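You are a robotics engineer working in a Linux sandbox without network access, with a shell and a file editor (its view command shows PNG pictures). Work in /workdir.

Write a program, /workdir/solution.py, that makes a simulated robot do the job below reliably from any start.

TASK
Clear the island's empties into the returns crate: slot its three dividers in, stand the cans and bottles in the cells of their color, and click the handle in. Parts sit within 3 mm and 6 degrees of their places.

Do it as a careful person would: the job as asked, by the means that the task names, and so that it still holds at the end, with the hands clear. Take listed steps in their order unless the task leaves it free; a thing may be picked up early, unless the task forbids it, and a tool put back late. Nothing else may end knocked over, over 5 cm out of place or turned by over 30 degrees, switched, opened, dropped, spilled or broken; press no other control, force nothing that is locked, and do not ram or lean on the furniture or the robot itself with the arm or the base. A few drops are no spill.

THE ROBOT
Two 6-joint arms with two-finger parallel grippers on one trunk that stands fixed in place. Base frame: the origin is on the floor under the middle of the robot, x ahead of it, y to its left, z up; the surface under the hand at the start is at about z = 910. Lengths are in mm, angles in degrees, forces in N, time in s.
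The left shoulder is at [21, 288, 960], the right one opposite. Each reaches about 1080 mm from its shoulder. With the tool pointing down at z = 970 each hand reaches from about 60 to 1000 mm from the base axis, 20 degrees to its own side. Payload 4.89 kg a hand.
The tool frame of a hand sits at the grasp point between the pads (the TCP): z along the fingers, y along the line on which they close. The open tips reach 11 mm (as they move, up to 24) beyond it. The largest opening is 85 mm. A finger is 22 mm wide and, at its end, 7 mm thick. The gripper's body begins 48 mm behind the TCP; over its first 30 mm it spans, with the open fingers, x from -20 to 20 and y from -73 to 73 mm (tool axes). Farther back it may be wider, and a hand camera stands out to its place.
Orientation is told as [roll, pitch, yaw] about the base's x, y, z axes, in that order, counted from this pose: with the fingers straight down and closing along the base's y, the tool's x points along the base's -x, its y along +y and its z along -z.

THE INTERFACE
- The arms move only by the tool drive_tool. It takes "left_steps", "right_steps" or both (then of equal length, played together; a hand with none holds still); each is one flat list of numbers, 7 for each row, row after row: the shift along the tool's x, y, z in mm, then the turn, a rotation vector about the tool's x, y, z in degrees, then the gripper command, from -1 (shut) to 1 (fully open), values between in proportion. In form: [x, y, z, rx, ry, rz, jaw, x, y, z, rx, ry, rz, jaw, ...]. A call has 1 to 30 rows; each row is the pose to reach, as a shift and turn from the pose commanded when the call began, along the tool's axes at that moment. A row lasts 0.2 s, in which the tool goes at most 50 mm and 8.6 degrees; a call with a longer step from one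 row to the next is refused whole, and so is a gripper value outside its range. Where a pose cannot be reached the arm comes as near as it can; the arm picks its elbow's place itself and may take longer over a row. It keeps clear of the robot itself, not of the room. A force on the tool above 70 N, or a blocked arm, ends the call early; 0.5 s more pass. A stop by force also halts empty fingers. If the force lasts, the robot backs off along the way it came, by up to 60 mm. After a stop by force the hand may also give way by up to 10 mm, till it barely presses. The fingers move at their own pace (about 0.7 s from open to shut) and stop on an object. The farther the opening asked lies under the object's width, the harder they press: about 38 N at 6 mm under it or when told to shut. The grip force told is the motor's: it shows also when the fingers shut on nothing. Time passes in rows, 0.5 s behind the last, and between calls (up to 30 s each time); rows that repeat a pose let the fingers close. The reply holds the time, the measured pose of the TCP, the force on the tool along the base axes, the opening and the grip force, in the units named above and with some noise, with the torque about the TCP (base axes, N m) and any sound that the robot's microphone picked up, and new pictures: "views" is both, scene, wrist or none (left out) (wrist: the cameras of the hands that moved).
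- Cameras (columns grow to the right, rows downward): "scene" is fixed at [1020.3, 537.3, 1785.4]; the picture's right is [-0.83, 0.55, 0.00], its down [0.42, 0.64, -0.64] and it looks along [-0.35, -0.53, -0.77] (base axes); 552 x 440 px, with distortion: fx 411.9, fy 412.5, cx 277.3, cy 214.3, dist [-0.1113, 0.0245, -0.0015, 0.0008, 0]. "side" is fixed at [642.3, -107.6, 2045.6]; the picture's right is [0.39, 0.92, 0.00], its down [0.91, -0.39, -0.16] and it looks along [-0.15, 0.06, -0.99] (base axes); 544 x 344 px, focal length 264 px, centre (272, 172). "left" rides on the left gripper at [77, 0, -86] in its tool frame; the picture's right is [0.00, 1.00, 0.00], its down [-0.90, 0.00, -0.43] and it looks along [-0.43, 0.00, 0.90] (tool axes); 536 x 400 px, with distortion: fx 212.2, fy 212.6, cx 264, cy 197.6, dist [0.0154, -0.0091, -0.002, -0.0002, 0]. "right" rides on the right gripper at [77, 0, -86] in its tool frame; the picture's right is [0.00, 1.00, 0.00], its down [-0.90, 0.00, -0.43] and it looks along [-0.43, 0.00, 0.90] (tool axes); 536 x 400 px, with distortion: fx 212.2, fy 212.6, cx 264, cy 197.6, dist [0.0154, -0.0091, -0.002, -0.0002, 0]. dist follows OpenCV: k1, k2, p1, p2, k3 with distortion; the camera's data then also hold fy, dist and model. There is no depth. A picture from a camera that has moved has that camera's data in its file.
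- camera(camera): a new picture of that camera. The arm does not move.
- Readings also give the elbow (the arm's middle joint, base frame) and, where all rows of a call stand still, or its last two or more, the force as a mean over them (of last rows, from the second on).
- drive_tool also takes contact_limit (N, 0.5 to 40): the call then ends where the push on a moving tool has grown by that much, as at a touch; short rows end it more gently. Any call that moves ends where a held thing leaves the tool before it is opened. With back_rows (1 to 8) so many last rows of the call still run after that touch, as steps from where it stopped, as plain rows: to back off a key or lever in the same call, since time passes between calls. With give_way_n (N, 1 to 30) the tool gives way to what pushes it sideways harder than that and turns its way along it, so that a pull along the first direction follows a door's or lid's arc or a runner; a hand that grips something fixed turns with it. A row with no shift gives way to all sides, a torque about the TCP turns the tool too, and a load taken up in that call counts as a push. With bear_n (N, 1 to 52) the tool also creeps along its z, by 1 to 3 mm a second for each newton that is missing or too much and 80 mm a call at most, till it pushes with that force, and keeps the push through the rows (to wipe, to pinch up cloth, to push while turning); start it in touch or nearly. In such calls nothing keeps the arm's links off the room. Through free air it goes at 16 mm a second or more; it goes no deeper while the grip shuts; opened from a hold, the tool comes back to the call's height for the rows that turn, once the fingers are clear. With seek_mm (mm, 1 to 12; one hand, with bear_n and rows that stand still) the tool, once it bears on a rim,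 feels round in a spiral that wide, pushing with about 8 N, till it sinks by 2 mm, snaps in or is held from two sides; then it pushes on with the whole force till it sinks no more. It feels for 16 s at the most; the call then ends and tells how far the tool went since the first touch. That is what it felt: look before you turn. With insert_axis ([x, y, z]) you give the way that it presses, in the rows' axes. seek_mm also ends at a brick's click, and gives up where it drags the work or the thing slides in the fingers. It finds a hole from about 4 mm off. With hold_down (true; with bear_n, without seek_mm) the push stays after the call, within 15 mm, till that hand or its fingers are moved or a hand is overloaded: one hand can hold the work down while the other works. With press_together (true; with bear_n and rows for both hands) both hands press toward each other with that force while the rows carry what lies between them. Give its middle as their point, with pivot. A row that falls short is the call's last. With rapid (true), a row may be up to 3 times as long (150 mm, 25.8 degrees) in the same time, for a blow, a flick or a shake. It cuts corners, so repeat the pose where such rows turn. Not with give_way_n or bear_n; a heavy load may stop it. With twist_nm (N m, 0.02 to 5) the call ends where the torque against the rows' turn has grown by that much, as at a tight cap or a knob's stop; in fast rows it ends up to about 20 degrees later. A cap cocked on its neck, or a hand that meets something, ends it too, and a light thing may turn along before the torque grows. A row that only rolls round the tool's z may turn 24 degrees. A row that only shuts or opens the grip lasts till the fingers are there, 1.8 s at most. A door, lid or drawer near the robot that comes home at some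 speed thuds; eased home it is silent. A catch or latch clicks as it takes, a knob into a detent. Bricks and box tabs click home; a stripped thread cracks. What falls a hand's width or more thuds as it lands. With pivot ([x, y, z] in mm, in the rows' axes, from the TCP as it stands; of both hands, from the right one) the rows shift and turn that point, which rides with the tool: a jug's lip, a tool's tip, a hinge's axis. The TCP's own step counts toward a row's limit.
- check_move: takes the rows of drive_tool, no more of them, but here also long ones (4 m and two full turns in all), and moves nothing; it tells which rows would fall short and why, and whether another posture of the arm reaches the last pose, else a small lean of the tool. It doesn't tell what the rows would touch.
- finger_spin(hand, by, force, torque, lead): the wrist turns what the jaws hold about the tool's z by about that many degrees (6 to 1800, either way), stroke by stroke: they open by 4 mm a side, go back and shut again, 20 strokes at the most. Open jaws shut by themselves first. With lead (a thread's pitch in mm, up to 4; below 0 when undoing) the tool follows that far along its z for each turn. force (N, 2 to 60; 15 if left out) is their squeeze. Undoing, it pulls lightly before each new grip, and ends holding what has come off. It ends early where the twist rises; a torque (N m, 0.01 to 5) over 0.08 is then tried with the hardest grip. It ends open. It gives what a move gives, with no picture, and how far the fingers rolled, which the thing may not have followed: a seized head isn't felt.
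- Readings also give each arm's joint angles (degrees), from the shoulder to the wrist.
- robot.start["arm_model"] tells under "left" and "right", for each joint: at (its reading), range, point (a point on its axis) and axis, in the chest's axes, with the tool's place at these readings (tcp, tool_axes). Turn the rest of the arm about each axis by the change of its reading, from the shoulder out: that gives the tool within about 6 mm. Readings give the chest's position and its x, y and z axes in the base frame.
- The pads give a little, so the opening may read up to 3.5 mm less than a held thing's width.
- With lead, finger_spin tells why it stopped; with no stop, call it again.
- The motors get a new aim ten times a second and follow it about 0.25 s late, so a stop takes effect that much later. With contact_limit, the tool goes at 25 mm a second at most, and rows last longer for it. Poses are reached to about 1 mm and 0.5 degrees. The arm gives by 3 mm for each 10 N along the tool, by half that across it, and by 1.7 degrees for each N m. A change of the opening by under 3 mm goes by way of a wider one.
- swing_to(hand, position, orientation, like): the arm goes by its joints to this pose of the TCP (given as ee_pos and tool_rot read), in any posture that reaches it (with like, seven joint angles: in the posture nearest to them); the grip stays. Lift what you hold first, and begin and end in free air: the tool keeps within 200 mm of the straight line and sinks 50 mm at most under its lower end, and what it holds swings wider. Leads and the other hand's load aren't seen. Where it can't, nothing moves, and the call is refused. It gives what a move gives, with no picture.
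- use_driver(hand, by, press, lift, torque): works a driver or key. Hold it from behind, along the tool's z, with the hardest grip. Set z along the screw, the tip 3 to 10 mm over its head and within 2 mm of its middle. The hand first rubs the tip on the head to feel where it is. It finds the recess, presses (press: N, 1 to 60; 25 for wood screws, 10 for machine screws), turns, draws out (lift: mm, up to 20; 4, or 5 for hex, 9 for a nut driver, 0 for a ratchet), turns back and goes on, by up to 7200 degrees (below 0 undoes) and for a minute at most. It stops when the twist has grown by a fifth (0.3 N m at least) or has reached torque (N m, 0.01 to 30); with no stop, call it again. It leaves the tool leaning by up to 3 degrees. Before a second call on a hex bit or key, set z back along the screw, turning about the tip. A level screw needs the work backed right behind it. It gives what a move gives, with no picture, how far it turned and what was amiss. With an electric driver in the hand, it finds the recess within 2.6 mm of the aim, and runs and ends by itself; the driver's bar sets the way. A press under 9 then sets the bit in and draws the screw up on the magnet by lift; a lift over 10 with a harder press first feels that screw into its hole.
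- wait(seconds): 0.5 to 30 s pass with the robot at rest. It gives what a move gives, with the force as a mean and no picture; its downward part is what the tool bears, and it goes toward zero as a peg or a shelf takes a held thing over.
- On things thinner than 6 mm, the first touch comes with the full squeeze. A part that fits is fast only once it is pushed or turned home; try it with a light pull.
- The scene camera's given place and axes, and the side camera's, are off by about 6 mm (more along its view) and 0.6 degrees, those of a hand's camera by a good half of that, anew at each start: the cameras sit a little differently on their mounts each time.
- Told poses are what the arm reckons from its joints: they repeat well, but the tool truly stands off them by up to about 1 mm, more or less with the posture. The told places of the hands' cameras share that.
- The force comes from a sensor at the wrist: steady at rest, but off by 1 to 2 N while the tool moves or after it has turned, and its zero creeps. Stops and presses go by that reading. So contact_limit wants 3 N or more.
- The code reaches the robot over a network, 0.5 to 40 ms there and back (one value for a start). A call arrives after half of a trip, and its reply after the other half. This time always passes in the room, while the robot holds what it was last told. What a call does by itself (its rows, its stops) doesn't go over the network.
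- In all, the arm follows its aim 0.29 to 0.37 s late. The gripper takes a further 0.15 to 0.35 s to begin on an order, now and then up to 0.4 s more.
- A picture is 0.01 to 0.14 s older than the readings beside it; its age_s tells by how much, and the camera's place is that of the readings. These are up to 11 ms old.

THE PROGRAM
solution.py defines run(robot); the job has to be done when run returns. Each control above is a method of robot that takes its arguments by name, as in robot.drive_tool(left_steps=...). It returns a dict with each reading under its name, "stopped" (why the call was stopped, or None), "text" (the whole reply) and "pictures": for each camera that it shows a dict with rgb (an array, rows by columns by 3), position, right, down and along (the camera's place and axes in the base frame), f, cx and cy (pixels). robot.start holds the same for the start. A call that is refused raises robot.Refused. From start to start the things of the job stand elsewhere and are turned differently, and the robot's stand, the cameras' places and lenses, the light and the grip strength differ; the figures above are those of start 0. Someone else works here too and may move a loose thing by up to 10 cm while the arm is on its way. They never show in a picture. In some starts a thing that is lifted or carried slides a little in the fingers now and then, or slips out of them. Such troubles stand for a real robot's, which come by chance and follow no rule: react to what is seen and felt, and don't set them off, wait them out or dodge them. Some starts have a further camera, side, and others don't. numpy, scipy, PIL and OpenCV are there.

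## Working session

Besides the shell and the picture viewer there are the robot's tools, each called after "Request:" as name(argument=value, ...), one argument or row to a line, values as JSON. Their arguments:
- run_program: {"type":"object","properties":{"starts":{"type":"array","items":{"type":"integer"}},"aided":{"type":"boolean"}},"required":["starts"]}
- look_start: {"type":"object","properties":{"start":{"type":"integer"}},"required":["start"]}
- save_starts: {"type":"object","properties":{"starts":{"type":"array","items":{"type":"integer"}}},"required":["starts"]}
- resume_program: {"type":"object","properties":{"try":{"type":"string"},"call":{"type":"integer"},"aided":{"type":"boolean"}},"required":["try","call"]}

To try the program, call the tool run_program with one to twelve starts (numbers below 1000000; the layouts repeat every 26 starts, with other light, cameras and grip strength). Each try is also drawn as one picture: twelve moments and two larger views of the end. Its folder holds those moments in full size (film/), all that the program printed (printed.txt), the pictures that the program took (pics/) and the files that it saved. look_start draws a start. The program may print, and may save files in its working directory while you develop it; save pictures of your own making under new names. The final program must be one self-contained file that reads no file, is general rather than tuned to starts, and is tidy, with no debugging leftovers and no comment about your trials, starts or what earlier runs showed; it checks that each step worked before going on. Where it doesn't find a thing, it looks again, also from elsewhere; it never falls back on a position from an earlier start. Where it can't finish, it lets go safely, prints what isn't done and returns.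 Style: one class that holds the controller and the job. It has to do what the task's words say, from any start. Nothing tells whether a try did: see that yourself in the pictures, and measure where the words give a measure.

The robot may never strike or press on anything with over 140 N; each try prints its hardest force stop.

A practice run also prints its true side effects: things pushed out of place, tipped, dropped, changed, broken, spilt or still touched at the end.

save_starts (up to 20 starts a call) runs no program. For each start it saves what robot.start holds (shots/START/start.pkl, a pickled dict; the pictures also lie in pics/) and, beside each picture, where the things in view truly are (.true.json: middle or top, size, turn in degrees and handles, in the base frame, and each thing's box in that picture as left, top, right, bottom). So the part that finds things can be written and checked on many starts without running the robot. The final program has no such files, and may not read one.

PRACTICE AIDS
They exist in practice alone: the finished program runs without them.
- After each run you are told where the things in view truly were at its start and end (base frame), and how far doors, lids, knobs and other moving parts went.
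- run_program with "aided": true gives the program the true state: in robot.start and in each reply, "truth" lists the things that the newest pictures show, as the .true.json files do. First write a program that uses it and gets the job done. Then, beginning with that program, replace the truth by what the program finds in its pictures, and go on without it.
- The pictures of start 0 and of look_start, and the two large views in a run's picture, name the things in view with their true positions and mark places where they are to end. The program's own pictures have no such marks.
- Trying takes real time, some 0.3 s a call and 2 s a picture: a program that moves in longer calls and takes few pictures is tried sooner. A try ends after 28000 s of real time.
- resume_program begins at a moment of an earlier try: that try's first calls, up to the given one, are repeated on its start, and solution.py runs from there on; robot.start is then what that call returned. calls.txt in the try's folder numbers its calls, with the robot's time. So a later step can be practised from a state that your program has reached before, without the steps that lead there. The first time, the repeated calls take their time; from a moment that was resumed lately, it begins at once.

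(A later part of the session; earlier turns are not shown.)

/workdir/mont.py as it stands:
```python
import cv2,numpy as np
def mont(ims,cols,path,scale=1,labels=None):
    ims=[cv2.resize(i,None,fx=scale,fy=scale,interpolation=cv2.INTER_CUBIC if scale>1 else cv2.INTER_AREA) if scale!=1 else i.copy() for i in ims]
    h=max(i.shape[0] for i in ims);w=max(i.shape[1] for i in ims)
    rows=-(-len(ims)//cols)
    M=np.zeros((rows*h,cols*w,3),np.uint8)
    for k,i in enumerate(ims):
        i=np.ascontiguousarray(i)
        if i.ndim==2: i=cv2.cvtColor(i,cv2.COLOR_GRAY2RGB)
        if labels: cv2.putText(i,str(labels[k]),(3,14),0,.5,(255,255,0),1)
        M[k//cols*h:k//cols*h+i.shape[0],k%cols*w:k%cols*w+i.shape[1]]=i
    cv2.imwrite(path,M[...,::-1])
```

```bash
cd /workdir && cat src/c_view.py src/d_fit.py src/d_look.py
```

```text
# --------------------------------------------------------------------------------- pictures

STUFFS = ("red", "green", "blue", "wood", "brown", "clear", "top")
GLOSS = {"red": 0.9, "green": 0.9}


def eye_of(view):
    """The camera's pose, with what has been learnt about its mount."""
    return view.told @ view.camera.mount


def project(view, points):
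    """The pixels of points; those behind the camera come out far off the picture."""
    eye = eye_of(view)
    local = (points - eye[:3, 3]) @ eye[:3, :3]
    depth = np.maximum(local[..., 2], 1e-3)
    x, y = np.clip(local[..., 0] / depth, -9, 9), np.clip(local[..., 1] / depth, -9, 9)
    k1, k2, p1, p2, k3 = view.distortion
    square = np.minimum(x * x + y * y, 3.0)
    scale = 1 + square * (k1 + square * (k2 + square * k3)) + 2 * (p1 * y + p2 * x)
    return np.stack([x * scale + p2 * square, y * scale + p1 * square], -1) * view.focal + view.centre


def sample(image, pixels, interpolation=cv2.INTER_LINEAR):
    """The image's values at these pixels, zero outside it."""
    flat = pixels.reshape(-1, 2).astype(np.float32)
    padded = np.resize(flat, (len(flat) // 512 + 1, 512, 2))
    values = cv2.remap(image, padded, None, interpolation).reshape(-1, *image.shape[2:])
    return values[:len(flat)].reshape(pixels.shape[:-1] + image.shape[2:])


def blot(view, shapes):
    """A mask that is 0 over each of these convex clouds of points and 1 elsewhere."""
    mask, eye = np.ones(view.rgb.shape[:2], np.float32), eye_of(view)
    for points in shapes:
        points = points[unit(points - eye[:3, 3]) @ eye[:3, 2] > 0.3]
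        if len(points):
            cv2.fillConvexPoly(mask, cv2.convexHull(project(view, points).round().astype(np.int32)), 0)
    return mask


def robot_mask(view, tools, gap):
    """1 where the picture shows the room, 0 where it may show the robot."""
    ball = unit(np.array(list(product((-1, 0, 1), repeat=3))))
    mask = blot(view, [sphere[:3] + sphere[3] * ball for hand in HANDS if hand != view.camera.name
                       for sphere in robot_spheres(hand, tools[hand])])
    if view.camera.name in HANDS:
        own = np.r_[hand_spheres(gap)[0], [(15, y, -64, 10) for y in range(-75, 76, 5)]]
        fingers = blot(view, [apply(view.tool, s[:3] + (s[3] + 3.5) * ball) for s in own])
        mask *= np.minimum.accumulate(fingers)
    return mask


def edge_image(view, kind):
    """The picture as it best shows the edges of such a thing: a shiny can shows by hue."""
    return view.rgb - GLOSS.get(kind, 0.0) * view.rgb.mean(2, keepdims=True)


def grain_of(image):
    """The direction of the edge at each pixel, as a vector at twice its angle; short if it is faint."""
    x, y = (cv2.Sobel(image, -1, k, 1 - k) / 8 for k in (1, 0))
    xx, yy, xy = (x * x).sum(2), (y * y).sum(2), (x * y).sum(2)
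    return np.dstack([xx - yy, 2 * xy]) / (xx + yy + 2 + 3 * np.median(xx + yy))[..., None]


def make_view(camera, picture, tools, gap):
    told = pose(picture["position"])
    axes = np.transpose([picture["right"], picture["down"], picture["along"]])
    told[:3, :3] = Rotation.from_matrix(axes).as_matrix()
    view = Record(camera=camera, told=told, tool=tools.get(camera.name),
                  rgb=cv2.GaussianBlur(np.asarray(picture["rgb"], np.float32), (0, 0), 0.8),
                  centre=(picture["cx"] - 0.5, picture["cy"] - 0.5),
                  focal=(picture["f"], picture.get("fy", picture["f"])),
                  distortion=picture.get("dist", np.zeros(5)))
    view.free = robot_mask(view, tools, gap)
    return view


def island_colour(views):
    """The colour in which one camera shows the island's top: the commonest light one there."""
    points = np.array(list(product(range(340, 1080, 10), range(-330, 500, 10), [TABLE])))
    colours = np.concatenate([sample(v.rgb, project(v, points))[sample(v.free, project(v, points)) == 1]
                              for v in views])
    low, high = np.percentile(colours.sum(1), (50, 85))
    return np.median(colours[(colours.sum(1) >= low) & (colours.sum(1) <= high)], 0)


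def ramp(values, none, full):
    return np.clip((values - none) / (full - none), 0, 1)


def stuffs(view):
    """How much each pixel looks like each of STUFFS, judged by its colour against the island's top."""
    red, green, blue = np.log((view.rgb + 6) / (view.camera.white + 6)).transpose(2, 0, 1)
    light, warm, cool = (red + green + blue) / 3, red - green, blue - green
    grey = ramp(np.hypot(warm, cool), 0.2, 0.1) * ramp(light, -1.1, -0.8)
    tint = cv2.GaussianBlur(cool - warm / 2, (0, 0), 1)
    local_tint = cv2.medianBlur(np.uint8(255 * ramp(tint, -0.25, 0.25)), 71) / 510 - 0.25
    top = np.maximum(grey * ramp(np.abs(tint), 0.1, 0.06), ramp(view.rgb.min(2), 215, 240))
    return np.float32(np.dstack([
        ramp(warm, 0.3, 0.5) * ramp(cool, -0.4, -0.2),
        ramp(warm, 0.02, -0.08) * ramp(cool, -0.15, -0.3),
        ramp(warm, -0.1, -0.25) * ramp(cool, 0.15, 0.3),
        ramp(np.abs(warm - 0.2), 0.2, 0.1) * ramp(np.abs(cool + 0.4), 0.3, 0.2),
        ramp(light, -0.35, -0.6) * ramp(np.abs(warm - 0.2), 0.24, 0.14) * ramp(cool, -0.3, -0.18),
        grey * ramp(tint - local_tint, 0.015, 0.05) * ramp(light, 0.25, 0.0),
        cv2.morphologyEx(top, cv2.MORPH_OPEN, np.ones((5, 5)))]))


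# ------------------------------------------------------------------------ measuring by edges

SURE = 0.33                              # the edge score from which a thing counts as seen
PLAY = {kind: (24, 24, 0, 0, 0, 0) if kind in ROUND else (16, 10, 0, 0, 0, 5) for kind in SKIN}
MOUNT_PLAY = (4, 4, 6, 0.5, 0.5, 0.5)
CAN = [lathe((32.7, -48), (33, 42), (31.5, 50), (27.6, 61.5)), lathe((27.3, 56.5), (27.6, 61.5))]
ROUNDS = {  # convex parts that show by their outline
    "crate": [lathe((23.7, FLOOR)) + (x, s * PITCH / 2, 0) for x in COLUMN.values() for s in (-1, 1)],
    "bottle": [lathe((32, -89), (32, -10), (31.5, 40), (30.5, 53), (27.5, 64)),
               lathe((15.3, 92), (15, 104)), lathe((15, 104))],
    "red": CAN, "green": CAN,
}
NOTCHES = {
    "crate": [box((s * 120, 0, POST - 10), (4, 6.5, 10)) for s in (-1, 1)],
    "long": [box((s * PITCH / 2, 0, 15.5), (3, 2.5, 15.5)) for s in (-1, 1)],
    "short": [box((0, 0, -15.5), (3, 2.5, 15.5))],
}
CORNERS = np.array(list(product((-1, 1), repeat=3)))
BOX_EDGES = np.array([(a, b) for a, b in combinations(CORNERS, 2) if norm(a - b) == 2])


def outline(points, eye):
    """The outline of a convex cloud of points as the eye sees it, in straight pieces."""
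    sights = unit(points - eye)
    flat = sights @ np.linalg.svd(sights, full_matrices=False)[2][1:].T
    rim = points[cv2.convexHull(np.float32(1000 * flat), returnPoints=False).ravel()]
    return np.stack([rim, np.roll(rim, 1, 0)], 1)


def contour(thing, view, things):
    """Short strokes along the thing's edges that the view can show, as pairs of points in its frame."""
    eye = eye_of(view)[:3, 3]
    own_eye = apply(inverse(thing.pose), eye)
    boxes = [] if thing.kind in ROUND else thing.solids + NOTCHES.get(thing.kind, [])
    edges = np.concatenate([solid.centre + solid.half * BOX_EDGES for solid in boxes]
                           + [outline(points, own_eye) for points in ROUNDS.get(thing.kind, [])])
    lengths = view.focal[0] * norm(unit(edges[:, 0] - own_eye) - unit(edges[:, 1] - own_eye))
    strokes = np.array([a + np.outer((k + 0.5, k + 0.6), b - a) / count
                        for (a, b), count in zip(edges, (lengths / 3 + 0.8).astype(int))
                        for k in range(count)])
    points = apply(thing.pose, strokes[:, 0])
    covered = hidden(eye, points, without(things, thing), 2.5)
    return strokes[~covered & ~hidden(eye, points, [thing] if boxes else [])]


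def in_picture(view, strokes):
    """The pixels of strokes and their normals there."""
    pixels = project(view, strokes)
    return pixels[..., 0, :], unit(pixels[..., 1, :] - pixels[..., 0, :])[..., ::-1] * (1, -1)


def nearest_edges(thing, view, strokes, reach):
    """Finds the picture's edge beside each stroke, so many pixels off at the most."""
    pixels, normals = in_picture(view, apply(thing.pose, strokes))
    steps = np.arange(-reach - 1, reach + 1.1, 0.5)
    across = pixels[:, None] + normals[:, None] * steps[:, None]
    clear = sample(view.free, across).min(1) == 1
    along, image = normals[:, None, ::-1] * (1, -1), edge_image(view, thing.kind)
    colours = sum(sample(image, across + k * along, cv2.INTER_CUBIC) for k in (-1.2, 0, 1.2)) / 3
    slopes = norm(colours[:, 2:] - colours[:, :-2])
    before, here, after = slopes[:, :-2], slopes[:, 1:-1], slopes[:, 2:]
    offsets = steps[2:-2] + 0.25 * (after - before) / np.maximum(2 * here - before - after, 1e-6)
    strengths = here / (here + 6) * (here > np.maximum(before, after))
    best = np.arange(len(strokes)), (strengths * np.exp(-0.5 * (steps[2:-2] / reach) ** 2)).argmax(1)
    offsets = np.clip(offsets[best], -reach, reach)
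    return Record(view=view, points=strokes[clear, 0], normals=normals[clear], offsets=offsets[clear],
                  pixels=(pixels + normals * offsets[:, None])[clear], weights=strengths[best][clear])


def refine(thing, views, things, play, cameras=(), reaches=(3, 2, 1.5)):
    """Moves the thing, and the mounts of these cameras, till its edges lie on those in the pictures.

    `play` tells how far it may be off along and about its axes. Gives the share of edges that agree.
    """
    contours = [contour(thing, view, things) for view in views]
    start, scales = thing.pose, np.array([play] + [MOUNT_PLAY] * len(cameras), float)

    def misses(numbers):
        changes = [pose(row[:3], row[3:]) for row in numbers.reshape(-1, 6) * scales]
        thing.pose = start @ changes[0]
        for camera, change in zip(cameras, changes[1:]):
            camera.mount = change
        return np.concatenate([((project(m.view, apply(thing.pose, m.points)) - m.pixels)
                                * m.normals).sum(1) for m in matches])

    numbers, nudges = np.zeros(scales.size), 0.01 * np.eye(scales.size)
    for reach in reaches:
        matches = [nearest_edges(thing, v, c, reach) for v, c in zip(views, contours)]
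        weights = np.concatenate([m.weights for m in matches])
        slopes = 100 * (np.array([misses(numbers + nudge) for nudge in nudges]) - misses(numbers))
        for _ in range(5):
            errors = misses(numbers)
            pulls = slopes * weights ** 2 / (1 + (3 * errors / reach) ** 2)
            numbers -= np.linalg.solve(pulls @ slopes.T + np.eye(scales.size), pulls @ errors + numbers)
        errors = misses(numbers)
    thing.debug = matches, errors
    return (weights * np.exp(-errors ** 2)).sum() / (len(errors) + 5)


def edge_scores(thing, views, things, frames):
    """For each pose of the thing, how well the pictures' edges run along its own; 0 by chance."""
    total, count = 0.0, 20.0
    for view in views:
        strokes = contour(thing, view, things)
        strokes = strokes[::len(strokes) * len(frames) // 150000 + 1]
        turns = frames[:, None, :3, :3].transpose(0, 1, 3, 2)
        pixels, normals = in_picture(view, strokes @ turns + frames[:, None, None, :3, 3])
        grain = sample(grain_of(edge_image(view, thing.kind)) * view.free[..., None], pixels)
        x, y = normals[..., 0], normals[..., 1]
        total += (grain[..., 0] * (x * x - y * y) + grain[..., 1] * 2 * x * y).sum(1)
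        count += (3 * sample(view.free, pixels).sum(1) + len(strokes)) / 4
    return total / count


def search(thing, views, things, play):
    """Moves the thing to the best fit within its play along and about its axes; gives the score.

    Few edges tell the place of a slim thing along its length, so that gets a finer second look.
    """
    for steps in ((2, 2, 2, 4, 2, 1.5), (0.5, 99, 99, 99, 99, 99)):
        grid = product(*(step * np.arange(-(p // step), p // step + 1) for p, step in zip(play, steps)))
        frames = thing.pose @ np.array([pose(row[:3], row[3:]) for row in grid])
        thing.pose = frames[edge_scores(thing, views, things, frames).argmax()]
        refine(thing, views, things, np.minimum(play, 3), reaches=(1.5 + steps[0], 2, 1.5))
    return edge_scores(thing, views, things, thing.pose[None])[0]


def track(thing, views, things, play):
    """Like search, but the thing keeps close to its pose unless another fits clearly better."""
    rival = make_thing(thing.kind, thing.pose)
    rival_score = search(rival, views, without(things, thing), play)
    score = search(thing, views, things, np.minimum(play, (2, 2, 0, 0, 0, 1)))
    if rival_score > max(score + 0.08, SURE):
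        thing.pose, score = rival.pose, rival_score
    return score


# ----------------------------------------------------------------- finding things by colour

CELL = 5.0
GRID = np.stack(np.meshgrid(np.arange(100, 1300, CELL), np.arange(-700, 1100, CELL), TABLE,
                            indexing="ij"), -1)[:, :, 0]
LEVELS = (8, 35, 65, 95, 125, 155, 190, 230, 270, 310)
RESTS = (("long", (0, 46, 39)), ("short", (0, 11, 39)), ("short", (0, -24, 39)),
         ("handle", (0, -57, 17)))       # where the slotted block can hold what
RACK = SOLIDS["block"] + [box(place, SOLIDS[kind][0].half) for kind, place in RESTS[:3]]


def probes(weight, stuff, levels, places):
    """Where round a thing a stuff has to show (or, with a negative weight, must not)."""
    pairs = list(product(levels, places))
    return [(weight / len(pairs), STUFFS.index(stuff), LEVELS.index(z), place[:2]) for z, place in pairs]


CORE, AROUND = lathe((15, 0))[::9], lathe((50, 0))[::4]
BAR = list(product(range(-125, 126, 25), [0]))
BESIDE = [*product(range(-120, 121, 60), (-22, 22)), *product((-160, -145, 145, 160), [0])]
PATTERNS = {
    "crate": [probe for colour, x in zip(STUFFS, COLUMN.values()) for s in (-1, 1)
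              for probe in probes(1 / 6, colour, [8], CORE + (x, s * PITCH / 2, 0))],
    "block": probes(0.5, "wood", (35, 65), product((-60, 0, 60), (46, 11, -24)))
    + probes(0.3, "wood", (35, 65), product((-105, -90, 90, 105), [46]))
    + probes(0.2, "wood", [8], product((-65, 0, 65), (-58, 58)))
    + probes(-0.4, "wood", (35, 65), product((-100, 100), (-40, -24, 0)))
    + probes(-0.4, "wood", [65], product((-100, -50, 0, 50, 100), (-50, 70))),
    "bottle": probes(1, "clear", LEVELS[1:6], CORE) + probes(-0.7, "clear", (125, 155), AROUND),
    "handle": probes(0.5, "brown", [8], BAR) + probes(-0.6, "top", [8], BAR)
    + probes(-0.5, "brown", [8], BESIDE) + probes(0.5, "top", [8], BESIDE),
    **{colour: probes(0.8, colour, (35, 65), CORE) + probes(-0.5, colour, [65], AROUND)
       + probes(-1, "top", (8, 65, 95, 125), 1.5 * CORE)
       for colour in ("red", "green")},
}


def scan(views, things, levels=LEVELS):
    """For each stuff, level and place, the share of the views that show that stuff there.

    A view doesn't count where it shows the robot, one of the things, or the room beyond the island.
    """
    total, count = 0.0, 0.2
    for view in views:
        known = [apply(t.pose, skin(s)) for t in things if t.kind in SKIN for s in t.solids]
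        counts = view.free * blot(view, known)
        for island in (t for t in things if t.kind == "island"):
            top = island.solids[0].half * np.mgrid[0.03:1.98:30j, 0.01:2:90j, 0:1].reshape(3, -1).T
            counts *= 1 - blot(view, [apply(island.pose, top)])
        counts = cv2.erode(counts, np.ones((5, 5)))
        pixels = project(view, GRID + np.multiply.outer(levels, UP)[:, None, None])
        total += sample(stuffs(view) * counts[..., None], pixels)
        count += sample(counts, pixels)
    return Record(shares=np.moveaxis(total, -1, 0) / count, count=count)


def find_island(views):
    """The island, by the near and the right edge of its top."""
    top = scan(views, [], [0]).shares[STUFFS.index("top"), 0] > 0.5
    ahead, left = ((share > 0.6 * share.max()).argmax() for share in (top.mean(1), top.mean(0)))
    return make_thing("island", pose(GRID[ahead, left] - (CELL, CELL, 0)))


def likely_poses(kind, found, count=6):
    """The poses at which the colours of a scan are most like those of such a thing."""
    headings = [0] if kind in ROUND else range(0, 180 if kind == "handle" else 360, 4)
    scores = np.zeros((len(headings), *GRID.shape[:2]), np.float32)
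    for score, heading in zip(scores, headings):
        for weight, stuff, level, place in PATTERNS[kind]:
            cells = np.round(yawed(heading)[:2, :2] @ place / CELL).astype(int)
            score += weight * np.roll(found.shares[stuff, level], -cells, (0, 1))
    best, poses = scores.max(0), []
    while len(poses) < count and best.max() > 0.12:
        i, j = np.unravel_index(best.argmax(), best.shape)
        poses.append(yawed(headings[scores[:, i, j].argmax()], GRID[i, j] + FOOT[kind] * UP))
        best[norm(GRID - GRID[i, j]) < 50] = 0
    return poses


def find_clutter(views, things):
    """Whatever stands on the island besides the things: hardly a view shows the top through it."""
    found = scan(views, things)
    filled = (found.shares[STUFFS.index("top")] < 0.2) & (found.count > 1.5)
    filled = ndimage.uniform_filter(np.float32(filled[1:]), (1, 5, 5)) > 0.5
    heights = filled.any(0) * (np.array(LEVELS)[filled.sum(0)] + 15)
    heights[clearances(GRID + 5 * UP, 0.0, [t for t in things if t.kind in SKIN]) < 12] = 0
    return make_thing("clutter", pose(GRID[0, 0]), [relief(heights[::2, ::2])])


def best_views(thing, views):
    """The few views that show the most of the thing."""
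    def size(view):
        seen = sample(view.free, project(view, apply(thing.pose, SKIN[thing.kind]))).mean()
        return seen ** 2 * view.focal[0] / max(apart(view.told, thing.pose)[0], 400)

    return sorted(views, key=size, reverse=True)[:4]


def confirm(kind, frames, views, things, count):
    """Of things of this kind near these poses, the best few whose edges really show."""
    tried = [make_thing(kind, frame, RACK if kind == "block" else None) for frame in frames]
    scores = [search(thing, best_views(thing, views), things, PLAY[kind]) for thing in tried]
    found = []
    for k in np.argsort(scores)[::-1]:
        others = [t for t in things + found if t.kind in SKIN and t.kind != "block"]
        if scores[k] > SURE and clearances(tried[k].pose[None, :3, 3], 0.0, others)[0] > 5:
            found.append(make_thing(kind, tried[k].pose))
    return found[:count]


def align(view, crate, things):
    """Corrects the place of a fixed camera by where it shows the crate."""
    shown = make_thing("crate", crate.pose)
    if search(shown, [view], without(things, crate), (24, 24, 0, 0, 0, 2)) > SURE:
        view.camera.mount = inverse(view.told) @ crate.pose @ inverse(shown.pose) @ eye_of(view)
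```

```bash
cd /workdir && cat src/e_job.py
```

```text
# ---------------------------------------------------------------------------------- the job

STAGES = (("long",), ("short",), ("green", "red", "bottle"), ("handle",))
NAMES = {"long": "long divider", "short": "short divider", "green": "green can", "red": "red can",
         "bottle": "bottle", "handle": "handle", "crate": "crate"}
SURVEYS = ((((470, 340, 1370), 10), ((600, 170, 1320), 22)),  # left tool's places and forward leans
           (((450, 200, 1330), 16), ((640, 330, 1340), 16)))
MOST_TRIES = 24                          # looks and carries for the things of one kind
UNSEEN = make_thing("clutter", pose((900, 0, TABLE)), [box((0, 0, 0), (560, 900, POST + 8))])


class CratePacker:
    """Controls the robot and does the job. A step that goes wrong raises RuntimeError."""

    def __init__(self, robot):
        self.robot, self.readings = robot, robot.start
        self.aim = {hand: self.tool(hand) for hand in HANDS}
        self.opening = dict.fromkeys(HANDS, OPEN)
        self.cameras = {name: Record(name=name, mount=np.eye(4), white=None)
                        for name in robot.start["pictures"]}
        self.things, self.crate, self.hold = [UNSEEN], None, None
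        self.surveys, self.tries = cycle(SURVEYS), Counter()

    # ---- moving

    def tool(self, hand):
        frame = pose(self.readings[hand + "_ee_pos"])
        angles = self.readings[hand + "_tool_rot"]
        frame[:3, :3] = Rotation.from_euler("xyz", angles, degrees=True).as_matrix()
        return frame @ DOWN

    def gap(self, hand):
        return float(np.clip(self.readings[hand + "_finger_gap"], 0, OPEN))

    def drive(self, hand, poses, **options):
        """Drives the tool through the poses; tells why it stopped early, if it did."""
        while poses:
            poses = line(self.aim[hand], poses[0], 45, 8) + poses[1:]
            part, poses, rows = poses[:30], poses[30:], []
            for step in inverse(self.aim[hand]) @ np.array(part):
                rows += [*step[:3, 3], *turn_of(step), 2 * self.opening[hand] / OPEN - 1]
            steps = {hand + "_steps": [float(number) for number in rows]}
            self.readings = self.robot.drive_tool(**steps, **options)
            self.aim[hand] = self.tool(hand) if self.readings["stopped"] else part[-1]
            if self.hold and self.hold.hand == hand:
                self.hold.thing.pose = self.tool(hand) @ self.hold.pose
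            if self.readings["stopped"]:
                return self.readings["stopped"]
        return None

    def settle(self, hand, goal):
        """Brings the tool, which is at rest in free air, exactly to a pose close by."""
        self.aim[hand] = self.tool(hand)
        self.drive(hand, line(self.aim[hand], goal, 8, 3) + [goal] * 2)

    def feel_to(self, hand, goal, limit=7.0):
        """Goes straight toward the goal until a touch; tells how far from the goal it ended."""
        self.drive(hand, line(self.aim[hand], goal, 4, 2) + [goal], contact_limit=limit)
        return sum(apart(self.tool(hand), goal))

    def route(self, hand, goal):
        things, load = self.things, None
        if self.hold and self.hold.hand == hand:
            things = without(things, self.hold.thing)
            load = load_spheres(self.hold.thing.kind, self.hold.pose)
        other_arm = robot_spheres(OTHER[hand], self.tool(OTHER[hand]))
        return find_route(hand, self.tool(hand), goal, self.gap(hand), things, load, other_arm)

    def move(self, hand, goal, route=None):
        """Takes the tool to the goal, clear of everything."""
        route = route or self.route(hand, goal)
        if not route:
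            raise RuntimeError(f"the {hand} hand has no free way")
        stopped = self.drive(hand, route + [goal] * 2)
        if not stopped and sum(apart(self.tool(hand), goal)) > 8:
            stopped = self.drive(hand, [goal] * 5)
        if stopped or sum(apart(self.tool(hand), goal)) > 8:
            self.aim[hand] = self.tool(hand)
            raise RuntimeError(f"the {hand} hand didn't arrive: {stopped or 'it fell short'}")

    def go_to_first(self, choices):
        """Of choices (hand, tool pose, option), takes the first with a free way; gives its option."""
        for hand, goal, option in choices:
            self.park(OTHER[hand])
            route = self.route(hand, goal)
            if route:
                self.move(hand, goal, route)
                return option
        raise RuntimeError("no hand has a free way")

    def park(self, hand):
        if sum(apart(self.tool(hand), PARK[hand])) > 10:
            self.move(hand, PARK[hand])

    def set_jaws(self, hand, opening):
        if opening != self.opening[hand]:
            self.opening[hand] = opening
            self.drive(hand, [self.aim[hand]])

    # ---- looking

    def snap(self, camera):
        if camera in HANDS:
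            self.drive(camera, [self.aim[camera]], views="wrist")
            reply = self.readings
        else:
            reply = self.robot.camera(camera=camera)
        tools = {hand: self.tool(hand) for hand in HANDS}
        gap = self.gap(camera) if camera in HANDS else None
        return make_view(self.cameras[camera], reply["pictures"][camera], tools, gap)

    def look_at(self, thing, hands, distance, lean, taken=()):
        """A close picture of the thing, from another side than the views already taken."""
        options = [o for hand in hands for o in view_options(hand, thing, self.things, distance, lean)]
        for option in options:
            way, turn = apart(self.tool(option.hand), option.tool)
            option.cost += way / 300 + turn / 90
            for way, turn in (apart(view.tool @ pose(EYE), option.tool @ pose(EYE)) for view in taken):
                option.cost += max(0, 200 - way) / 20 + max(0, 90 - turn) / 6
        hand = self.go_to_first((o.hand, o.tool, o) for o in cheapest(options)[:5]).hand
        self.set_jaws(hand, OPEN)
        return self.snap(hand)

    def overview(self):
        """Pictures of the whole island, from both hands and the fixed cameras."""
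        views, survey = [], next(self.surveys)
        for hand in HANDS:
            self.park(hand)
            self.set_jaws(hand, OPEN)
            views.append(self.snap(hand))
        views += [self.snap(camera) for camera in self.cameras if camera not in HANDS]
        for hand in HANDS:
            for (x, y, z), lean in survey:
                self.move(hand, pose((x, y * SIDE[hand], z), (0, -lean, 0)) @ DOWN)
                views.append(self.snap(hand))
            self.park(hand)
        return views

    def calibrate(self, hand, views):
        """Learns how the hand's camera sits, from the crate in these and new views; gives the new."""
        taken, things = [], without(self.things, UNSEEN)
        for _ in range(4):
            taken.append(self.look_at(self.crate, [hand], 330, 20, taken))
        search(self.crate, taken, things, PLAY["crate"])
        own = [view for view in views + taken if view.camera.name == hand]
        refine(self.crate, own, things, PLAY["crate"], [self.cameras[hand]], (8, 6, 4, 3, 2, 1.5))
        return taken

    def discover(self):
        """Finds the island and the crate, calibrates the cameras on it and finds the other things."""
        for _ in range(3):
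            views = self.overview()
            for camera in self.cameras.values():
                camera.white = island_colour([view for view in views if view.camera is camera])
            known = [find_island(views)]
            for frame in likely_poses("crate", scan(views, known), 1):
                for view in best_views(make_thing("crate", frame), views):
                    known += confirm("crate", [frame], [view], known, 2 - len(known))
            if len(known) == 2:
                break
        else:
            raise RuntimeError("the crate isn't to be seen")
        self.crate = known[1]
        self.things = [*known, find_clutter(views, known), UNSEEN]
        for hand in HANDS:
            views += self.calibrate(hand, views)
        for view in views:
            if view.tool is None:
                align(view, self.crate, known)
        self.things = known
        self.take_stock(views)

    def of_kind(self, *kinds):
        return [thing for kind in kinds for thing in self.things if thing.kind == kind]

    def missing(self, kind):
        return (1 if kind == "block" else len(seats(kind))) - len(self.of_kind(kind))

    def take_stock(self, views):
        """Finds the things that are missing in the views, and maps what else stands about."""
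        self.things = without(self.things, *self.of_kind("clutter"))
        for kinds in (("block", *DIVIDERS, "red", "green"), ("bottle", "handle")):
            found = scan(views, self.things)
            for kind in filter(self.missing, kinds):
                frames = likely_poses(kind, found, self.missing(kind) + 3) if kind in PATTERNS else []
                frames += [block.pose @ pose(place) @ pose((x, 0, 0)) for block in self.of_kind("block")
                           for held, place in RESTS if held == kind for x in (0, -30, 30)]
                self.things += confirm(kind, frames, views, self.things, self.missing(kind))
        self.things.append(find_clutter(views, self.things))

    def look_again(self):
        """Surveys the island anew and brings the places of all things up to date."""
        views = self.overview()
        if not self.check_crate(best_views(self.crate, views)):
            frames = [shifted(self.crate.pose, (x, y, 0))
                      for x, y in product(range(-100, 101, 25), repeat=2)]
            crates = confirm("crate", frames, views, [], 1)
            if not crates:
                raise RuntimeError("the crate isn't to be seen")
            self.move_crate(crates[0].pose)
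        for thing in self.of_kind("block", *SLIM, *ROUND):
            shown, thing.views = best_views(thing, views), []
            if thing.seat is None and track(thing, shown, self.things, PLAY[thing.kind]) < SURE:
                self.things = without(self.things, thing) if thing.kind != "block" else self.things
        self.take_stock(views)

    def move_crate(self, frame):
        """Notes a new pose of the crate and of what is seated in it."""
        self.crate.pose = frame
        for thing in self.things:
            if thing.seat is not None:
                thing.pose = frame @ seats(thing.kind)[thing.seat]

    def check_crate(self, views):
        """Measures the crate; tells whether the views show it."""
        before = self.crate.pose
        seen = track(self.crate, views, self.things, (10, 10, 0, 0, 0, 3)) > 0.75 * SURE
        self.move_crate(self.crate.pose if seen else before)
        return seen

    def measure(self, thing, view):
        """Measures the thing in this and the camera's earlier views; tells whether it is there."""
        before, views = thing.pose, [v for v in thing.views if v.camera is view.camera] + [view]
        search(thing, views, self.things, PLAY[thing.kind])
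        seen = edge_scores(thing, [view], self.things, thing.pose[None])[0] > SURE
        thing.pose, thing.views = (thing.pose, views) if seen else (before, [])
        return seen

    def inspect(self, thing, hand):
        if not self.measure(thing, self.look_at(thing, [hand], 250, 25)):
            raise RuntimeError(f"the {NAMES[thing.kind]} isn't where it was")

    # ---- handling

    def holds(self, hand, kind, width):
        if kind in CANS:
            return self.readings[hand + "_finger_force"] > 2
        return abs(self.gap(hand) - width) < 2.5

    def close_on(self, hand, kind, width):
        """Shuts the jaws on a thing, on a can gently as it dents; tells whether they hold it."""
        for opening in (width + 3, width - 0.2, width - 3.3) if kind in CANS else (0.0,):
            self.set_jaws(hand, opening)
        return self.holds(hand, kind, width)

    def release(self, hand, width):
        """Opens the jaws a little and draws the hand back."""
        self.hold = None
        self.set_jaws(hand, min(width + 12, OPEN))
        self.drive(hand, line(self.aim[hand], self.aim[hand] @ APPROACH, 10))

    def take(self, plan):
        """Grips the plan's thing where it stands."""
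        hand, thing, grip = plan.hand, plan.thing, plan.grip

        def target():
            return thing.pose @ plan.pick.turn @ grip.pose

        self.park(OTHER[hand])
        self.set_jaws(hand, grip.opening)
        self.move(hand, target() @ APPROACH)
        if not self.measure(thing, self.snap(hand)):
            raise RuntimeError(f"the {NAMES[thing.kind]} isn't where it was")
        self.settle(hand, target() @ APPROACH)
        if self.feel_to(hand, target()) > 3 or not self.close_on(hand, thing.kind, grip.width):
            self.set_jaws(hand, grip.opening)
            self.drive(hand, line(self.aim[hand], target() @ APPROACH, 10))
            raise RuntimeError(f"the fingers missed the {NAMES[thing.kind]}")
        self.hold = Record(hand=hand, thing=thing, width=grip.width, pose=inverse(grip.pose),
                           origin=self.aim[hand])
        thing.views = []

    def check_hold(self, view):
        """Makes sure that the thing is still held, and notes if it has visibly slid."""
        hand, thing = self.hold.hand, self.hold.thing
        if not self.holds(hand, thing.kind, self.hold.width):
            raise RuntimeError(f"the {NAMES[thing.kind]} has slipped out")
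        if thing.kind in ROUND:
            slid = make_thing(thing.kind, thing.pose)
            score = search(slid, [view], [], (8, 0, 14, 0, 8, 0))
            if score > max(edge_scores(thing, [view], [], thing.pose[None])[0] + 0.15, SURE):
                thing.pose, self.hold.pose = slid.pose, inverse(view.tool) @ slid.pose

    def line_up(self, goal):
        """Brings the held thing over its goal, by sight; gives the thing's poses on the way in."""
        hand, thing = self.hold.hand, self.hold.thing
        ways = SET_DOWN if goal.seat is None else entries(thing.kind)
        for _ in range(4):
            grip = Record(pose=inverse(self.hold.pose), width=self.hold.width)
            options = place_options(hand, thing.kind, grip, goal, ways, without(self.things, thing))
            for option in options:
                option.cost += min(sum(apart(self.tool(hand), option.tools[0])) / 4, 8)
            place = self.go_to_first((hand, o.tools[0], o) for o in cheapest(options)[:4])
            view = self.snap(hand)
            self.check_hold(view)
            if goal.seat is not None:
                if not self.check_crate([view]):
                    raise RuntimeError("the crate isn't where it was")
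                goal.pose = self.crate.pose @ seats(thing.kind)[goal.seat]
            way = goal.pose @ place.way
            if sum(apart(self.tool(hand), way[0] @ inverse(self.hold.pose))) < 8:
                return way
        raise RuntimeError(f"the {NAMES[thing.kind]} doesn't come into line")

    def put(self, goal):
        """Brings the held thing to its goal, feels it in and lets go."""
        hand, thing = self.hold.hand, self.hold.thing
        clicks = thing.kind == "handle" and goal.seat is not None
        for _ in range(1 if thing.kind in DIVIDERS else 5):  # a caught divider turns in the fingers
            tools = list(self.line_up(goal) @ sidestep(thing) @ inverse(self.hold.pose))
            self.settle(hand, tools[0])
            passed = list(takewhile(lambda tool: self.feel_to(hand, tool) < 12, tools[1:]))
            if len(passed) == len(tools) - 1 and (not clicks or self.click_in(hand)):
                self.release(hand, self.hold.width)
                return
            thing.snags += 1
            self.drive(hand, chain([self.aim[hand]] + tools[:-1][len(passed)::-1], 8))
        raise RuntimeError(f"the {NAMES[thing.kind]} doesn't go in")

    def click_in(self, hand):
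        """Presses the handle into its forks; tells whether it then holds against a light pull."""
        self.drive(hand, line(self.aim[hand], shifted(self.aim[hand], -7 * UP), 1.0), contact_limit=16)
        seated, forces = self.tool(hand), []
        for rise in (0.5, 2.5, 0.5):
            self.drive(hand, [shifted(seated, rise * UP)] * 3)
            forces.append(self.readings[hand + "_ft_force"][2])
        return forces[1] < min(forces[0] - 2.5, -2)

    def put_back(self):
        """Sets the held thing down where it was taken from."""
        hand, origin = self.hold.hand, self.hold.origin
        self.go_to_first((hand, shifted(origin, height * UP), None) for height in (LIFT + 10, LIFT))
        self.settle(hand, self.aim[hand])
        self.feel_to(hand, origin)
        self.release(hand, self.hold.width)

    def check_seated(self, thing, hand, seat):
        """Looks whether the thing sits in its seat, and if so, counts it as done."""
        thing.pose = self.crate.pose @ seats(thing.kind)[seat]
        view = self.snap(hand) if thing.kind in ROUND else self.look_at(thing, [hand], 250, 35)
        self.check_crate([view])
        thing.pose = home = self.crate.pose @ seats(thing.kind)[seat]
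        play = (8, 8, 0, 0, 0, 0) if thing.kind in ROUND else (0, 0, 16, 0, 6, 0)
        if track(thing, [view], self.things, play) < 0.75 * SURE:
            raise RuntimeError(f"the {NAMES[thing.kind]} doesn't show in its seat")
        if misplacement(thing, home) < 2.3 + 0.4 * thing.snags:
            thing.seat = seat
        thing.snags += 1

    def carry(self, plan):
        hand, goal = plan.hand, plan.place.goal
        self.take(plan)
        self.drive(hand, line(self.aim[hand], shifted(self.aim[hand], LIFT * UP), 8))
        self.put(goal)
        if goal.seat is None:
            plan.thing.pose = goal.pose
        else:
            self.check_seated(plan.thing, hand, goal.seat)

    def let_go(self):
        """Empties the hand, if it still holds something."""
        if self.hold and self.holds(self.hold.hand, self.hold.thing.kind, self.hold.width):
            self.put_back()
        self.hold = None

    def attempt(self, plan):
        """Carries the plan's thing, or first has a close look at it; recovers from trouble."""
        self.tries[plan.thing.kind] += 1
        if self.tries[plan.thing.kind] > MOST_TRIES:
            raise RuntimeError(f"too many tries with the {NAMES[plan.thing.kind]} have failed")
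        try:
            if any(view.camera.name == plan.hand for view in plan.thing.views):
                self.carry(plan)
            else:
                self.inspect(plan.thing, plan.hand)
        except RuntimeError as trouble:
            print(f"Looking again: {trouble}.")
            self.let_go()
            self.look_again()

    # ---- the steps in their order

    def waiting(self, kinds):
        return [thing for thing in self.of_kind(*kinds) if thing.seat is None]

    def open_goals(self, kind):
        filled = [thing.seat for thing in self.of_kind(kind)]
        return [Record(pose=self.crate.pose @ seat, seat=number)
                for number, seat in enumerate(seats(kind)) if number not in filled]

    def bring_crate_near(self):
        """Draws the crate over the island if it stands too far off to be packed."""
        lane = packing_cost(self.crate.pose, self.things) > 32 and plan_lane(self.crate, self.things)
        if not lane:
            return
        reserved = self.things + [make_thing("crate", frame) for frame in lane]
        while blocking := in_lane(lane, self.waiting(LOOSE)):
            plans = cheapest(plan_carry(thing, spot, self.things)
                             for thing in blocking for spot in free_spots(thing, reserved)[:4])
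            if not plans:
                raise RuntimeError("there is no room to draw the crate nearer")
            self.attempt(plans[0])
        plan = plan_drag(self.crate, lane, self.things)
        if not plan or in_lane(lane, self.things):
            raise RuntimeError("the crate is out of reach")
        self.take(plan)
        self.hold.pose = inverse(plan.pick.turn @ plan.grip.pose)
        self.drive(plan.hand, chain([self.aim[plan.hand]] + plan.way, 8))
        self.release(plan.hand, plan.grip.width + 12)
        self.measure(self.crate, self.snap(plan.hand))

    def next_plan(self, waiting):
        """The next carry: straight to a seat, else by way of a free spot, else clearing the way.

        Of two seats the more awkward one is served first, while there is room for a slanted hand.
        """
        for thing in waiting:
            for goal in self.open_goals(thing.kind):
                plan = misplacement(thing, goal.pose) < 30 and plan_carry(thing, goal, self.things)
                if plan:
                    return plan
        stuck = []
        for kind in dict.fromkeys(t.kind for t in waiting):
            alike = [t for t in waiting if t.kind == kind]
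            choices = [(cheapest(plan_carry(thing, goal, self.things) for thing in alike), goal)
                       for goal in self.open_goals(kind)]
            plans, goal = max(choices, key=lambda c: c[0][0].cost if c[0] else np.inf)
            if kind in LOOSE and not (plans and plans[0].cost < 36):
                plans = cheapest(plans + [plan_detour(t, t, goal, self.things) for t in alike])
            if plans:
                return plans[0]
            stuck += [(thing, goal) for thing in alike]
        for (thing, goal), other in product(stuck, self.waiting(LOOSE)):
            if other is not thing and plan_carry(thing, goal, without(self.things, other)):
                plan = plan_detour(other, thing, goal, self.things)
                if plan:
                    return plan
        raise RuntimeError(f"there is no way to seat the {NAMES[waiting[0].kind]}")

    def complete(self, kinds):
        """Seats all things of these kinds."""
        for _ in range(3):
            while waiting := self.waiting(kinds):
                self.attempt(self.next_plan(waiting))
            lost = [NAMES[kind] for kind in kinds if self.missing(kind)]
            if not lost:
                return
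            self.look_again()
        raise RuntimeError(f"a {lost[0]} isn't to be found")

    def work(self):
        self.discover()
        self.bring_crate_near()
        for kinds in STAGES:
            self.complete(kinds)

    def run(self):
        """Does the job, takes the hands clear and tells what is left undone."""
        for step in (self.work, self.let_go, *(partial(self.park, hand) for hand in HANDS)):
            try:
                step()
            except (RuntimeError, self.robot.Refused) as trouble:
                print(f"Stopped: {trouble}.")
        undone = [NAMES[kind] for kinds in STAGES for kind in kinds
                  if self.missing(kind) or self.waiting([kind])]
        print(f"Not done: {', '.join(undone)}." if undone else "The crate is packed.")


def run(robot):
    CratePacker(robot).run()
```

```bash
cd /workdir && cat dv.py fake2.py; echo ------; cat exp4.py; echo -----; cat ev.sh; ls runs | tail -5; ls runs/$(ls runs | tail -1)
```

```text
# dev: load recorded pictures as views
import types,glob,pickle,sys,os,time
import numpy as np,cv2
from mont import mont
np.set_printoptions(suppress=True,precision=2,linewidth=220)
S=types.ModuleType('S'); exec(compile(''.join(open(f).read() for f in sorted(glob.glob('src/[a-e]*.py'))),'all.py','exec'),S.__dict__)
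open('all.py','w').write(''.join(open(f).read() for f in sorted(glob.glob('src/[a-e]*.py'))))
RUNS=[d for d in sorted(glob.glob('runs/00[89]_*')) if os.path.getsize(d+'/pics.pkl')>12e6]
KIND={'returns crate':'crate','long divider':'long','short divider':'short','handle bar':'handle','empty water bottle':'bottle','soda can':'can','slotted block':'block'}
def toolof(P,h):
    T=S.pose(P[h+'_ee_pos']); T[:3,:3]=S.Rotation.from_euler('xyz',P[h+'_tool_rot'],degrees=True).as_matrix(); return T@S.DOWN
def load(d,keep=lambda p:True):
    P=pickle.load(open(d+'/pics.pkl','rb')); C={}; V=[]
    for i,p in enumerate(P):
        if not(keep(p) or p['tag']=='survey'): continue
        c=C.setdefault(p['cam'],S.Record(name=p['cam'],mount=np.eye(4),white=None))
        v=S.make_view(c,p,{h:toolof(p['now'],h) for h in S.HANDS},min(85,p['now'].get(p['cam']+'_finger_gap',0))); v.p=p; v.tag=p['tag']; v.i=i; V.append(v)
    for c in C.values(): c.white=S.island_colour([v for v in V if v.camera is c and v.tag=='survey'])
    return V
def truth0(V):
    "things at the start"
    T=max((v.p['truth'] for v in V[:12]),key=len); W=[]; n=0
    for t in T:
        k=KIND.get(t['name']); c=np.array(t['centre'])
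        if k=='can': k='red' if n<2 else 'green'; n+=1
        if k=='crate': c[2]=910
        if k and k!='block': W.append(S.make_thing(k,S.yawed(t['yaw'],c)))
        if k=='long': W.append(S.make_thing('block',W[-1].pose@S.pose((0,-46,-39))))
        if t['name']=='apple': W.append(S.make_thing('apple',S.pose(c),[S.drum(39,-34,34)]))
        if t['name']=='chip bag': W.append(S.make_thing('bag',S.yawed(-14,c),[S.box((0,0,0),(85,110,40))]))
    return W
def show(v,g=.7): return (255*(v.rgb/255)**g).astype('u1')
def calib(V,W):
    c=W[0]; p00=c.pose; U=[v for v in V if v.tag=='cal']; t=[t for t in U[0].p['truth'] if t['name']=='returns crate'][0]
    p0=S.yawed(t['yaw'],(*t['centre'][:2],910)); same=S.apart(p0,p00)[0]<2
    for h in S.HANDS:
        c.pose=p0; U=[v for v in V[4:] if v.camera.name==h and (v.tag=='cal' or same and v.tag=='survey')]
        S.refine(c,U,W,(10,10,0,0,0,4),[U[0].camera],(8,6,4,3,2,1.5)); U[0].camera.off=c.pose[:3,3]-p0[:3,3]
    c.pose=p0
def world(v,W):
    "the job's world at this picture, and the current thing"
    R=[S.make_thing(k,p) if k in S.SOLIDS else None for k,p,s in v.p['world']]
    for t,(k,p,s) in zip(R,v.p['world']):
        if t: t.seat=s
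    return [t for t in R if t and t.kind!='island']+[t for t in W if t.kind in('apple','bag')],R[v.p['cur']]
def vec(T): return np.r_[T[:3,3],S.turn_of(T)]
def over(v,things,W=(),z=3,crop=None,size=None,g=.7):
    im=cv2.resize(show(v,g),None,fx=z,fy=z,interpolation=cv2.INTER_CUBIC); P=[]
    for t in things:
        p=S.project(v,S.apply(t.pose,S.contour(t,v,W)[:,0])); P.append(p)
        for u in ((p+.5)*z-.5).round().astype(int): cv2.circle(im,tuple(map(int,u)),1 if z>1 else 0,(0,255,255),-1)
    if size:
        p=np.concatenate(P); p=p[(S.sample(v.free,p)==1)] if crop is None else S.project(v,np.array([crop],float)); c=((p.min(0)+p.max(0))/2 if len(p) else np.array([268,200]))*z
        im=cv2.getRectSubPix(im,size,(int(c[0])+.5,int(c[1])+.5))
    return im
# offline: real discovery on recorded pictures, then a kinematic run of the planning
from dv import *
np.set_printoptions(suppress=True,precision=0,linewidth=200)
class F(S.CratePacker):
    def __init__(s,d):
        P=pickle.load(open(d+'/pics.pkl','rb')); s.P=[p for p in P if p['tag'] in('survey','cal')]; n=len({p['cam'] for p in s.P}); s.P=s.P[n*(d<'runs/010'):]
        s.T=None; super().__init__(S.Record(start=dict(P[0]['now'],pictures={p['cam']:0 for p in s.P}),Refused=KeyError)); s.T=dict(s.aim); s.rows=0; s.calls=0; s.log=[]
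    def mk(s,p): return S.make_view(s.cameras[p['cam']],p,{h:toolof(p['now'],h) for h in S.HANDS},85)
    def tool(s,h): return s.T[h] if s.T else super().tool(h)
    def gap(s,h): return s.hold.width if s.hold and s.hold.hand==h else s.opening[h]
    def drive(s,h,P,**k):
        s.T[h]=s.aim[h]=P[-1]; s.rows+=len(P); s.calls+=1+len(P)//31
        if S.arm_posture(h,np.array(P))[0].min()<-1: s.log.append('REACH!')
        if s.hold and s.hold.hand==h: s.hold.thing.pose=P[-1]@s.hold.pose
    def snap(s,c): return S.Record(tool=s.T.get(c),camera=s.cameras[c])
    def overview(s): super().overview(); return [s.mk(p) for p in s.P if p['tag']=='survey']
    def calibrate(s,h,views):
        V=[]
        for k in range(4): V.append(s.look_at(s.crate,[h],330,20,V))
        if '-v' in sys.argv: print(h,[(S.to_state(h,v.tool)) for v in V])
        V=[s.mk(p) for p in s.P if p['tag']=='cal' and p['cam']==h and S.apart(p['world'][0 if p['world'][0][0]=='crate' else 1][1],s.crate.pose)[0]<20]
        S.refine(s.crate,[v for v in views+V if v.camera.name==h],[],S.PLAY['crate'],[s.cameras[h]],(8,6,4,3,2,1.5)); return V
    def holds(s,*a): return True
    def measure(s,t,v): t.views.append(v); return True
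    def check_hold(s,v): pass
    def check_crate(s,v): return True
    def click_in(s,h): return True
    def check_seated(s,t,h,g):
        t.seat=g
        if t.kind not in S.ROUND: s.look_at(t,[h],250,35)
    def look_again(s): s.log.append('RECOVER')
    def take(s,p):
        s.log.append(f"{p.thing.kind[:3]}:{p.hand[0]}{round(np.degrees(np.arcsin(p.grip.pose[0,2]))):+d}{'c%d'%p.grip.cant if p.grip.cant else ''}({p.cost:.0f})"+(f"->{p.way[-1][:2,3]-p.way[0][:2,3]}" if p.thing is s.crate else '' if p.place.goal.seat is not None else f"->{p.place.goal.pose[:2,3]}"))
        if "-v" in sys.argv: print(s.log[-1],round(time.process_time()),flush=True)
        super().take(p)
if __name__=='__main__':
  for d in eval(sys.argv[1]):
    t0=time.time(); f=F(d); f.run()
    print(d[5:],' '.join(f.log),'sim %.0fs cpu %.0fs'%(f.rows*.2+f.calls*.5,time.time()-t0),flush=True)
------

import pickle,time
np.set_printoptions(suppress=True,precision=1,linewidth=200)
KIND={'returns crate':'crate','long divider':'long','short divider':'short','handle bar':'handle','empty water bottle':'bottle','soda can':'can','slotted block':'block'}
class X(CratePacker):
    pics=[]; tag='survey'; cur=None; seen=[]
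    def drive(s,h,poses,**k):
        st=super().drive(h,poses,**k); r=s.readings
        if st or r.get('heard') or 'leant' in r['text'] or 'out of reach' in r['text']:
            print(f"   t{r['t']} {h[0]} {s.tag} EVENT",st,r.get('heard'),'LEANT'*('leant' in r['text']),'REACH'*('out of reach' in r['text']),'err',s.tool(h)[:3,3]-poses[-1][:3,3],'at',s.tool(h)[:3,3],'F',r[h+'_ft_force'],'gap',r[h+'_finger_gap'],r[h+'_finger_force'])
        return st
    def view_of(s,c,r):
        p=dict(r['pictures'][c]); p.update(cam=c,truth=r['truth'],tag=s.tag,now={k:v for k,v in s.readings.items() if k not in('pictures','truth','text')},
            cur=s.cur and [i for i,t in enumerate(s.things) if t is s.cur][0],hold=s.hold and s.hold.pose,world=[(t.kind,t.pose,t.seat) for t in s.things])
        s.pics.append(p); return Record(camera=c,tool=s.tool(c) if c in HANDS else None,truth=r['truth'])
    def discover(s,views):
        T=max((v.truth for v in views),key=len); T=T+[t for v in views for t in v.truth if t['name'] not in[x['name'] for x in T]][:1]
        s.things=W=[]; n=0
        for t in T:
            k=KIND.get(t['name']); c=np.array(t['centre'])
            if k=='can': k='red' if n<2 else 'green'; n+=1
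            if k in('crate','block'): c[2]=910
            if k and k!='block': W.append(make_thing(k,yawed(t['yaw'],c)))
            if k=='long': W.append(make_thing('block',W[-1].pose@pose((0,-46,-39))))
            if t['name']=='apple': W+=[make_thing('island',pose(c-(291,595,34))),make_thing('clutter',pose(c),[drum(39,-34,34)]),make_thing('clutter',pose(c+(180,805,40)),[box((0,0,0),(400,300,80))])]
            if t['name']=='chip bag': W.append(make_thing('clutter',yawed(-14,c),[box((0,0,0),(85,110,40))]))
        s.crate=W[0]; print([t.kind for t in W]); s.tag='drag'; s.cur=s.crate
    def true(s,th,v,say):
        C=[t for t in v.truth if KIND.get(t['name'])==('can' if th.kind in('red','green') else th.kind)]
        C=[t for t in C if th.kind=='crate' or not any(norm(o.pose[:3,3]-t['centre'])<9 for o in without(s.things,th))]
        if not C: print('  ',say,'not seen'); return None
        t=min(C,key=lambda t:norm(t['centre']-th.pose[:3,3])); c=np.array(t['centre'])
        if th.kind=='crate': c[2]=910
        new=yawed(t['yaw'] if th.kind not in ROUND else yaw_of(th.pose),c)
        if th.kind!='crate' and abs(wrap(yaw_of(new)-yaw_of(th.pose)))>90: new=new@yawed(180)
        d=inverse(th.pose)@new; s.tilt=t['tilt']; bad=norm(d[:3,3])>2.6 or t['tilt']>2
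        if bad or th.kind!='crate': print('  ',say,th.kind,'off',d[:3,3],'%.1f'%yaw_of(d),'tilt',t['tilt'],'!!!!'*bool(bad),t if t['tilt']>10 else '')
        return new
    def measure(s,th,v):
        new=s.true(th,v,s.tag)
        if new is None: return False
        ok=apart(new,th.pose)[0]<10; th.pose=new; th.views.append(v); return ok
    def inspect(s,t,hands): s.tag='inspect'; s.cur=t; s.measure(t,s.look_at(t,hands,250,25))
    def calibrate(s,h):
        V=[]; s.tag='cal'
        for k in range(3): V.append(s.look_at(s.crate,[h],330,0,V))
        s.set_jaws(h,0.0); s.tag='fingers'; s.snap(h); s.set_jaws(h,OPEN)
    def take(s,p):
        print(p.thing.kind,p.hand,'tilt',round(np.degrees(np.arcsin(p.grip.pose[0,2]))),'x %.0f'%p.grip.pose[0,3],'cost %.0f'%p.cost,'t',s.readings['t'],'cpu %.0f'%time.process_time()); s.tag='near'; s.cur=p.thing; super().take(p); s.tag='hover'
    def close_on(s,h,k,w):
        ok=super().close_on(h,k,w); s.tag='shut'; print('   grip',s.gap(h),s.readings[h+'_finger_force'],ok); return ok
    def check_hold(s,v):
        h=s.hold.hand; new=s.true(s.hold.thing,v,'hover gap %s %s'%(s.gap(h),s.readings[h+'_finger_force']))
        if new is None or apart(new,s.hold.thing.pose)[0]>25: raise RuntimeError('lost')
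        d=inverse(s.tool(h))@new
        if norm(d[:3,3]-s.hold.pose[:3,3])>2: s.hold.pose=s.hold.pose.copy(); s.hold.pose[:3,3]=d[:3,3]
    def check_crate(s,v):
        new=s.true(s.crate,v,'crate')
        if new is not None: s.crate.pose=new
    def click_in(s,h,tool):
        print('   before click',s.tool(h)[2,3]-tool[2,3],s.readings[h+'_ft_force']); super().click_in(h,tool)
        for dz in(0,1,2): s.drive(h,[shifted(tool,dz*UP)]*3); print('   pull',dz,'%.1f'%(s.tool(h)[2,3]-tool[2,3]),s.readings[h+'_ft_force'])
        s.drive(h,[tool]*2)
    def check_placed(s,t,h,g):
        s.tag='done'; t.pose=g.pose if g.seat is None else s.crate.pose@seats(t.kind)[g.seat]; v=s.snap(h); s.measure(t,v); s.check_crate(v); t.seat=g.seat
    def check_stage(s,k):
        if k!=('long',):
            s.tag='stage'; s.cur=s.crate; s.look_at(s.crate,HANDS,400,15)
            if k==('handle',):
                for h in HANDS: s.park(h)
            for c in s.mounts:
                if c not in HANDS: s.snap(c)
    def recover(s,t,h):
        s.tag='lost'; t.views=[]; s.readings=s.robot.wait(seconds=2); print('   wait',s.readings.get('heard'),s.gap(h),s.readings[h+'_finger_force'])
        V=[s.snap(c) for c in s.mounts if c!=OTHER[h]]
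        new=s.true(t,max(V,key=lambda v:len(v.truth)),'recover')
        if s.hold and new is not None and apart(new,t.pose)[0]<20: raise RuntimeError('still held')
        s.hold=None
        if new is not None: t.pose=new
        if new is None or s.tilt>20:
            t.seat=s.open_goals(t.kind)[0].seat
            if new is not None: s.tag='lying'; s.look_at(t,HANDS,280,0); s.overview()
def run(robot):
    x=X(robot)
    try:
        for c in robot.start['pictures']: x.view_of(c,robot.start)
        x.work()
    except Exception as e:
        import traceback; print('EXC',traceback.format_exc())
    finally: pickle.dump(x.pics,open('pics.pkl','wb')); print('END t',x.readings['t'],'\n'*3000)
-----
for d in runs/$1_start*; do echo "== $d"; grep -a 'EVENT\|!!!!\|Trying\|Error' $d/printed.txt | sed 's/stopped in row [0-9]* ([a-z]* hand): //; s/; the commanded pose[a-z ,'"'"']*\(got\|one\)//; s/the force on the tool changed by as much as was asked/touch/' | grep -v '^    raise' | cut -c1-170 | head -${2:-6}; done
009_start35
009_start45
009_start48
009_start49
009_start68
calls.txt
film
film.png
pics
pics.pkl
printed.txt
solution.py
```

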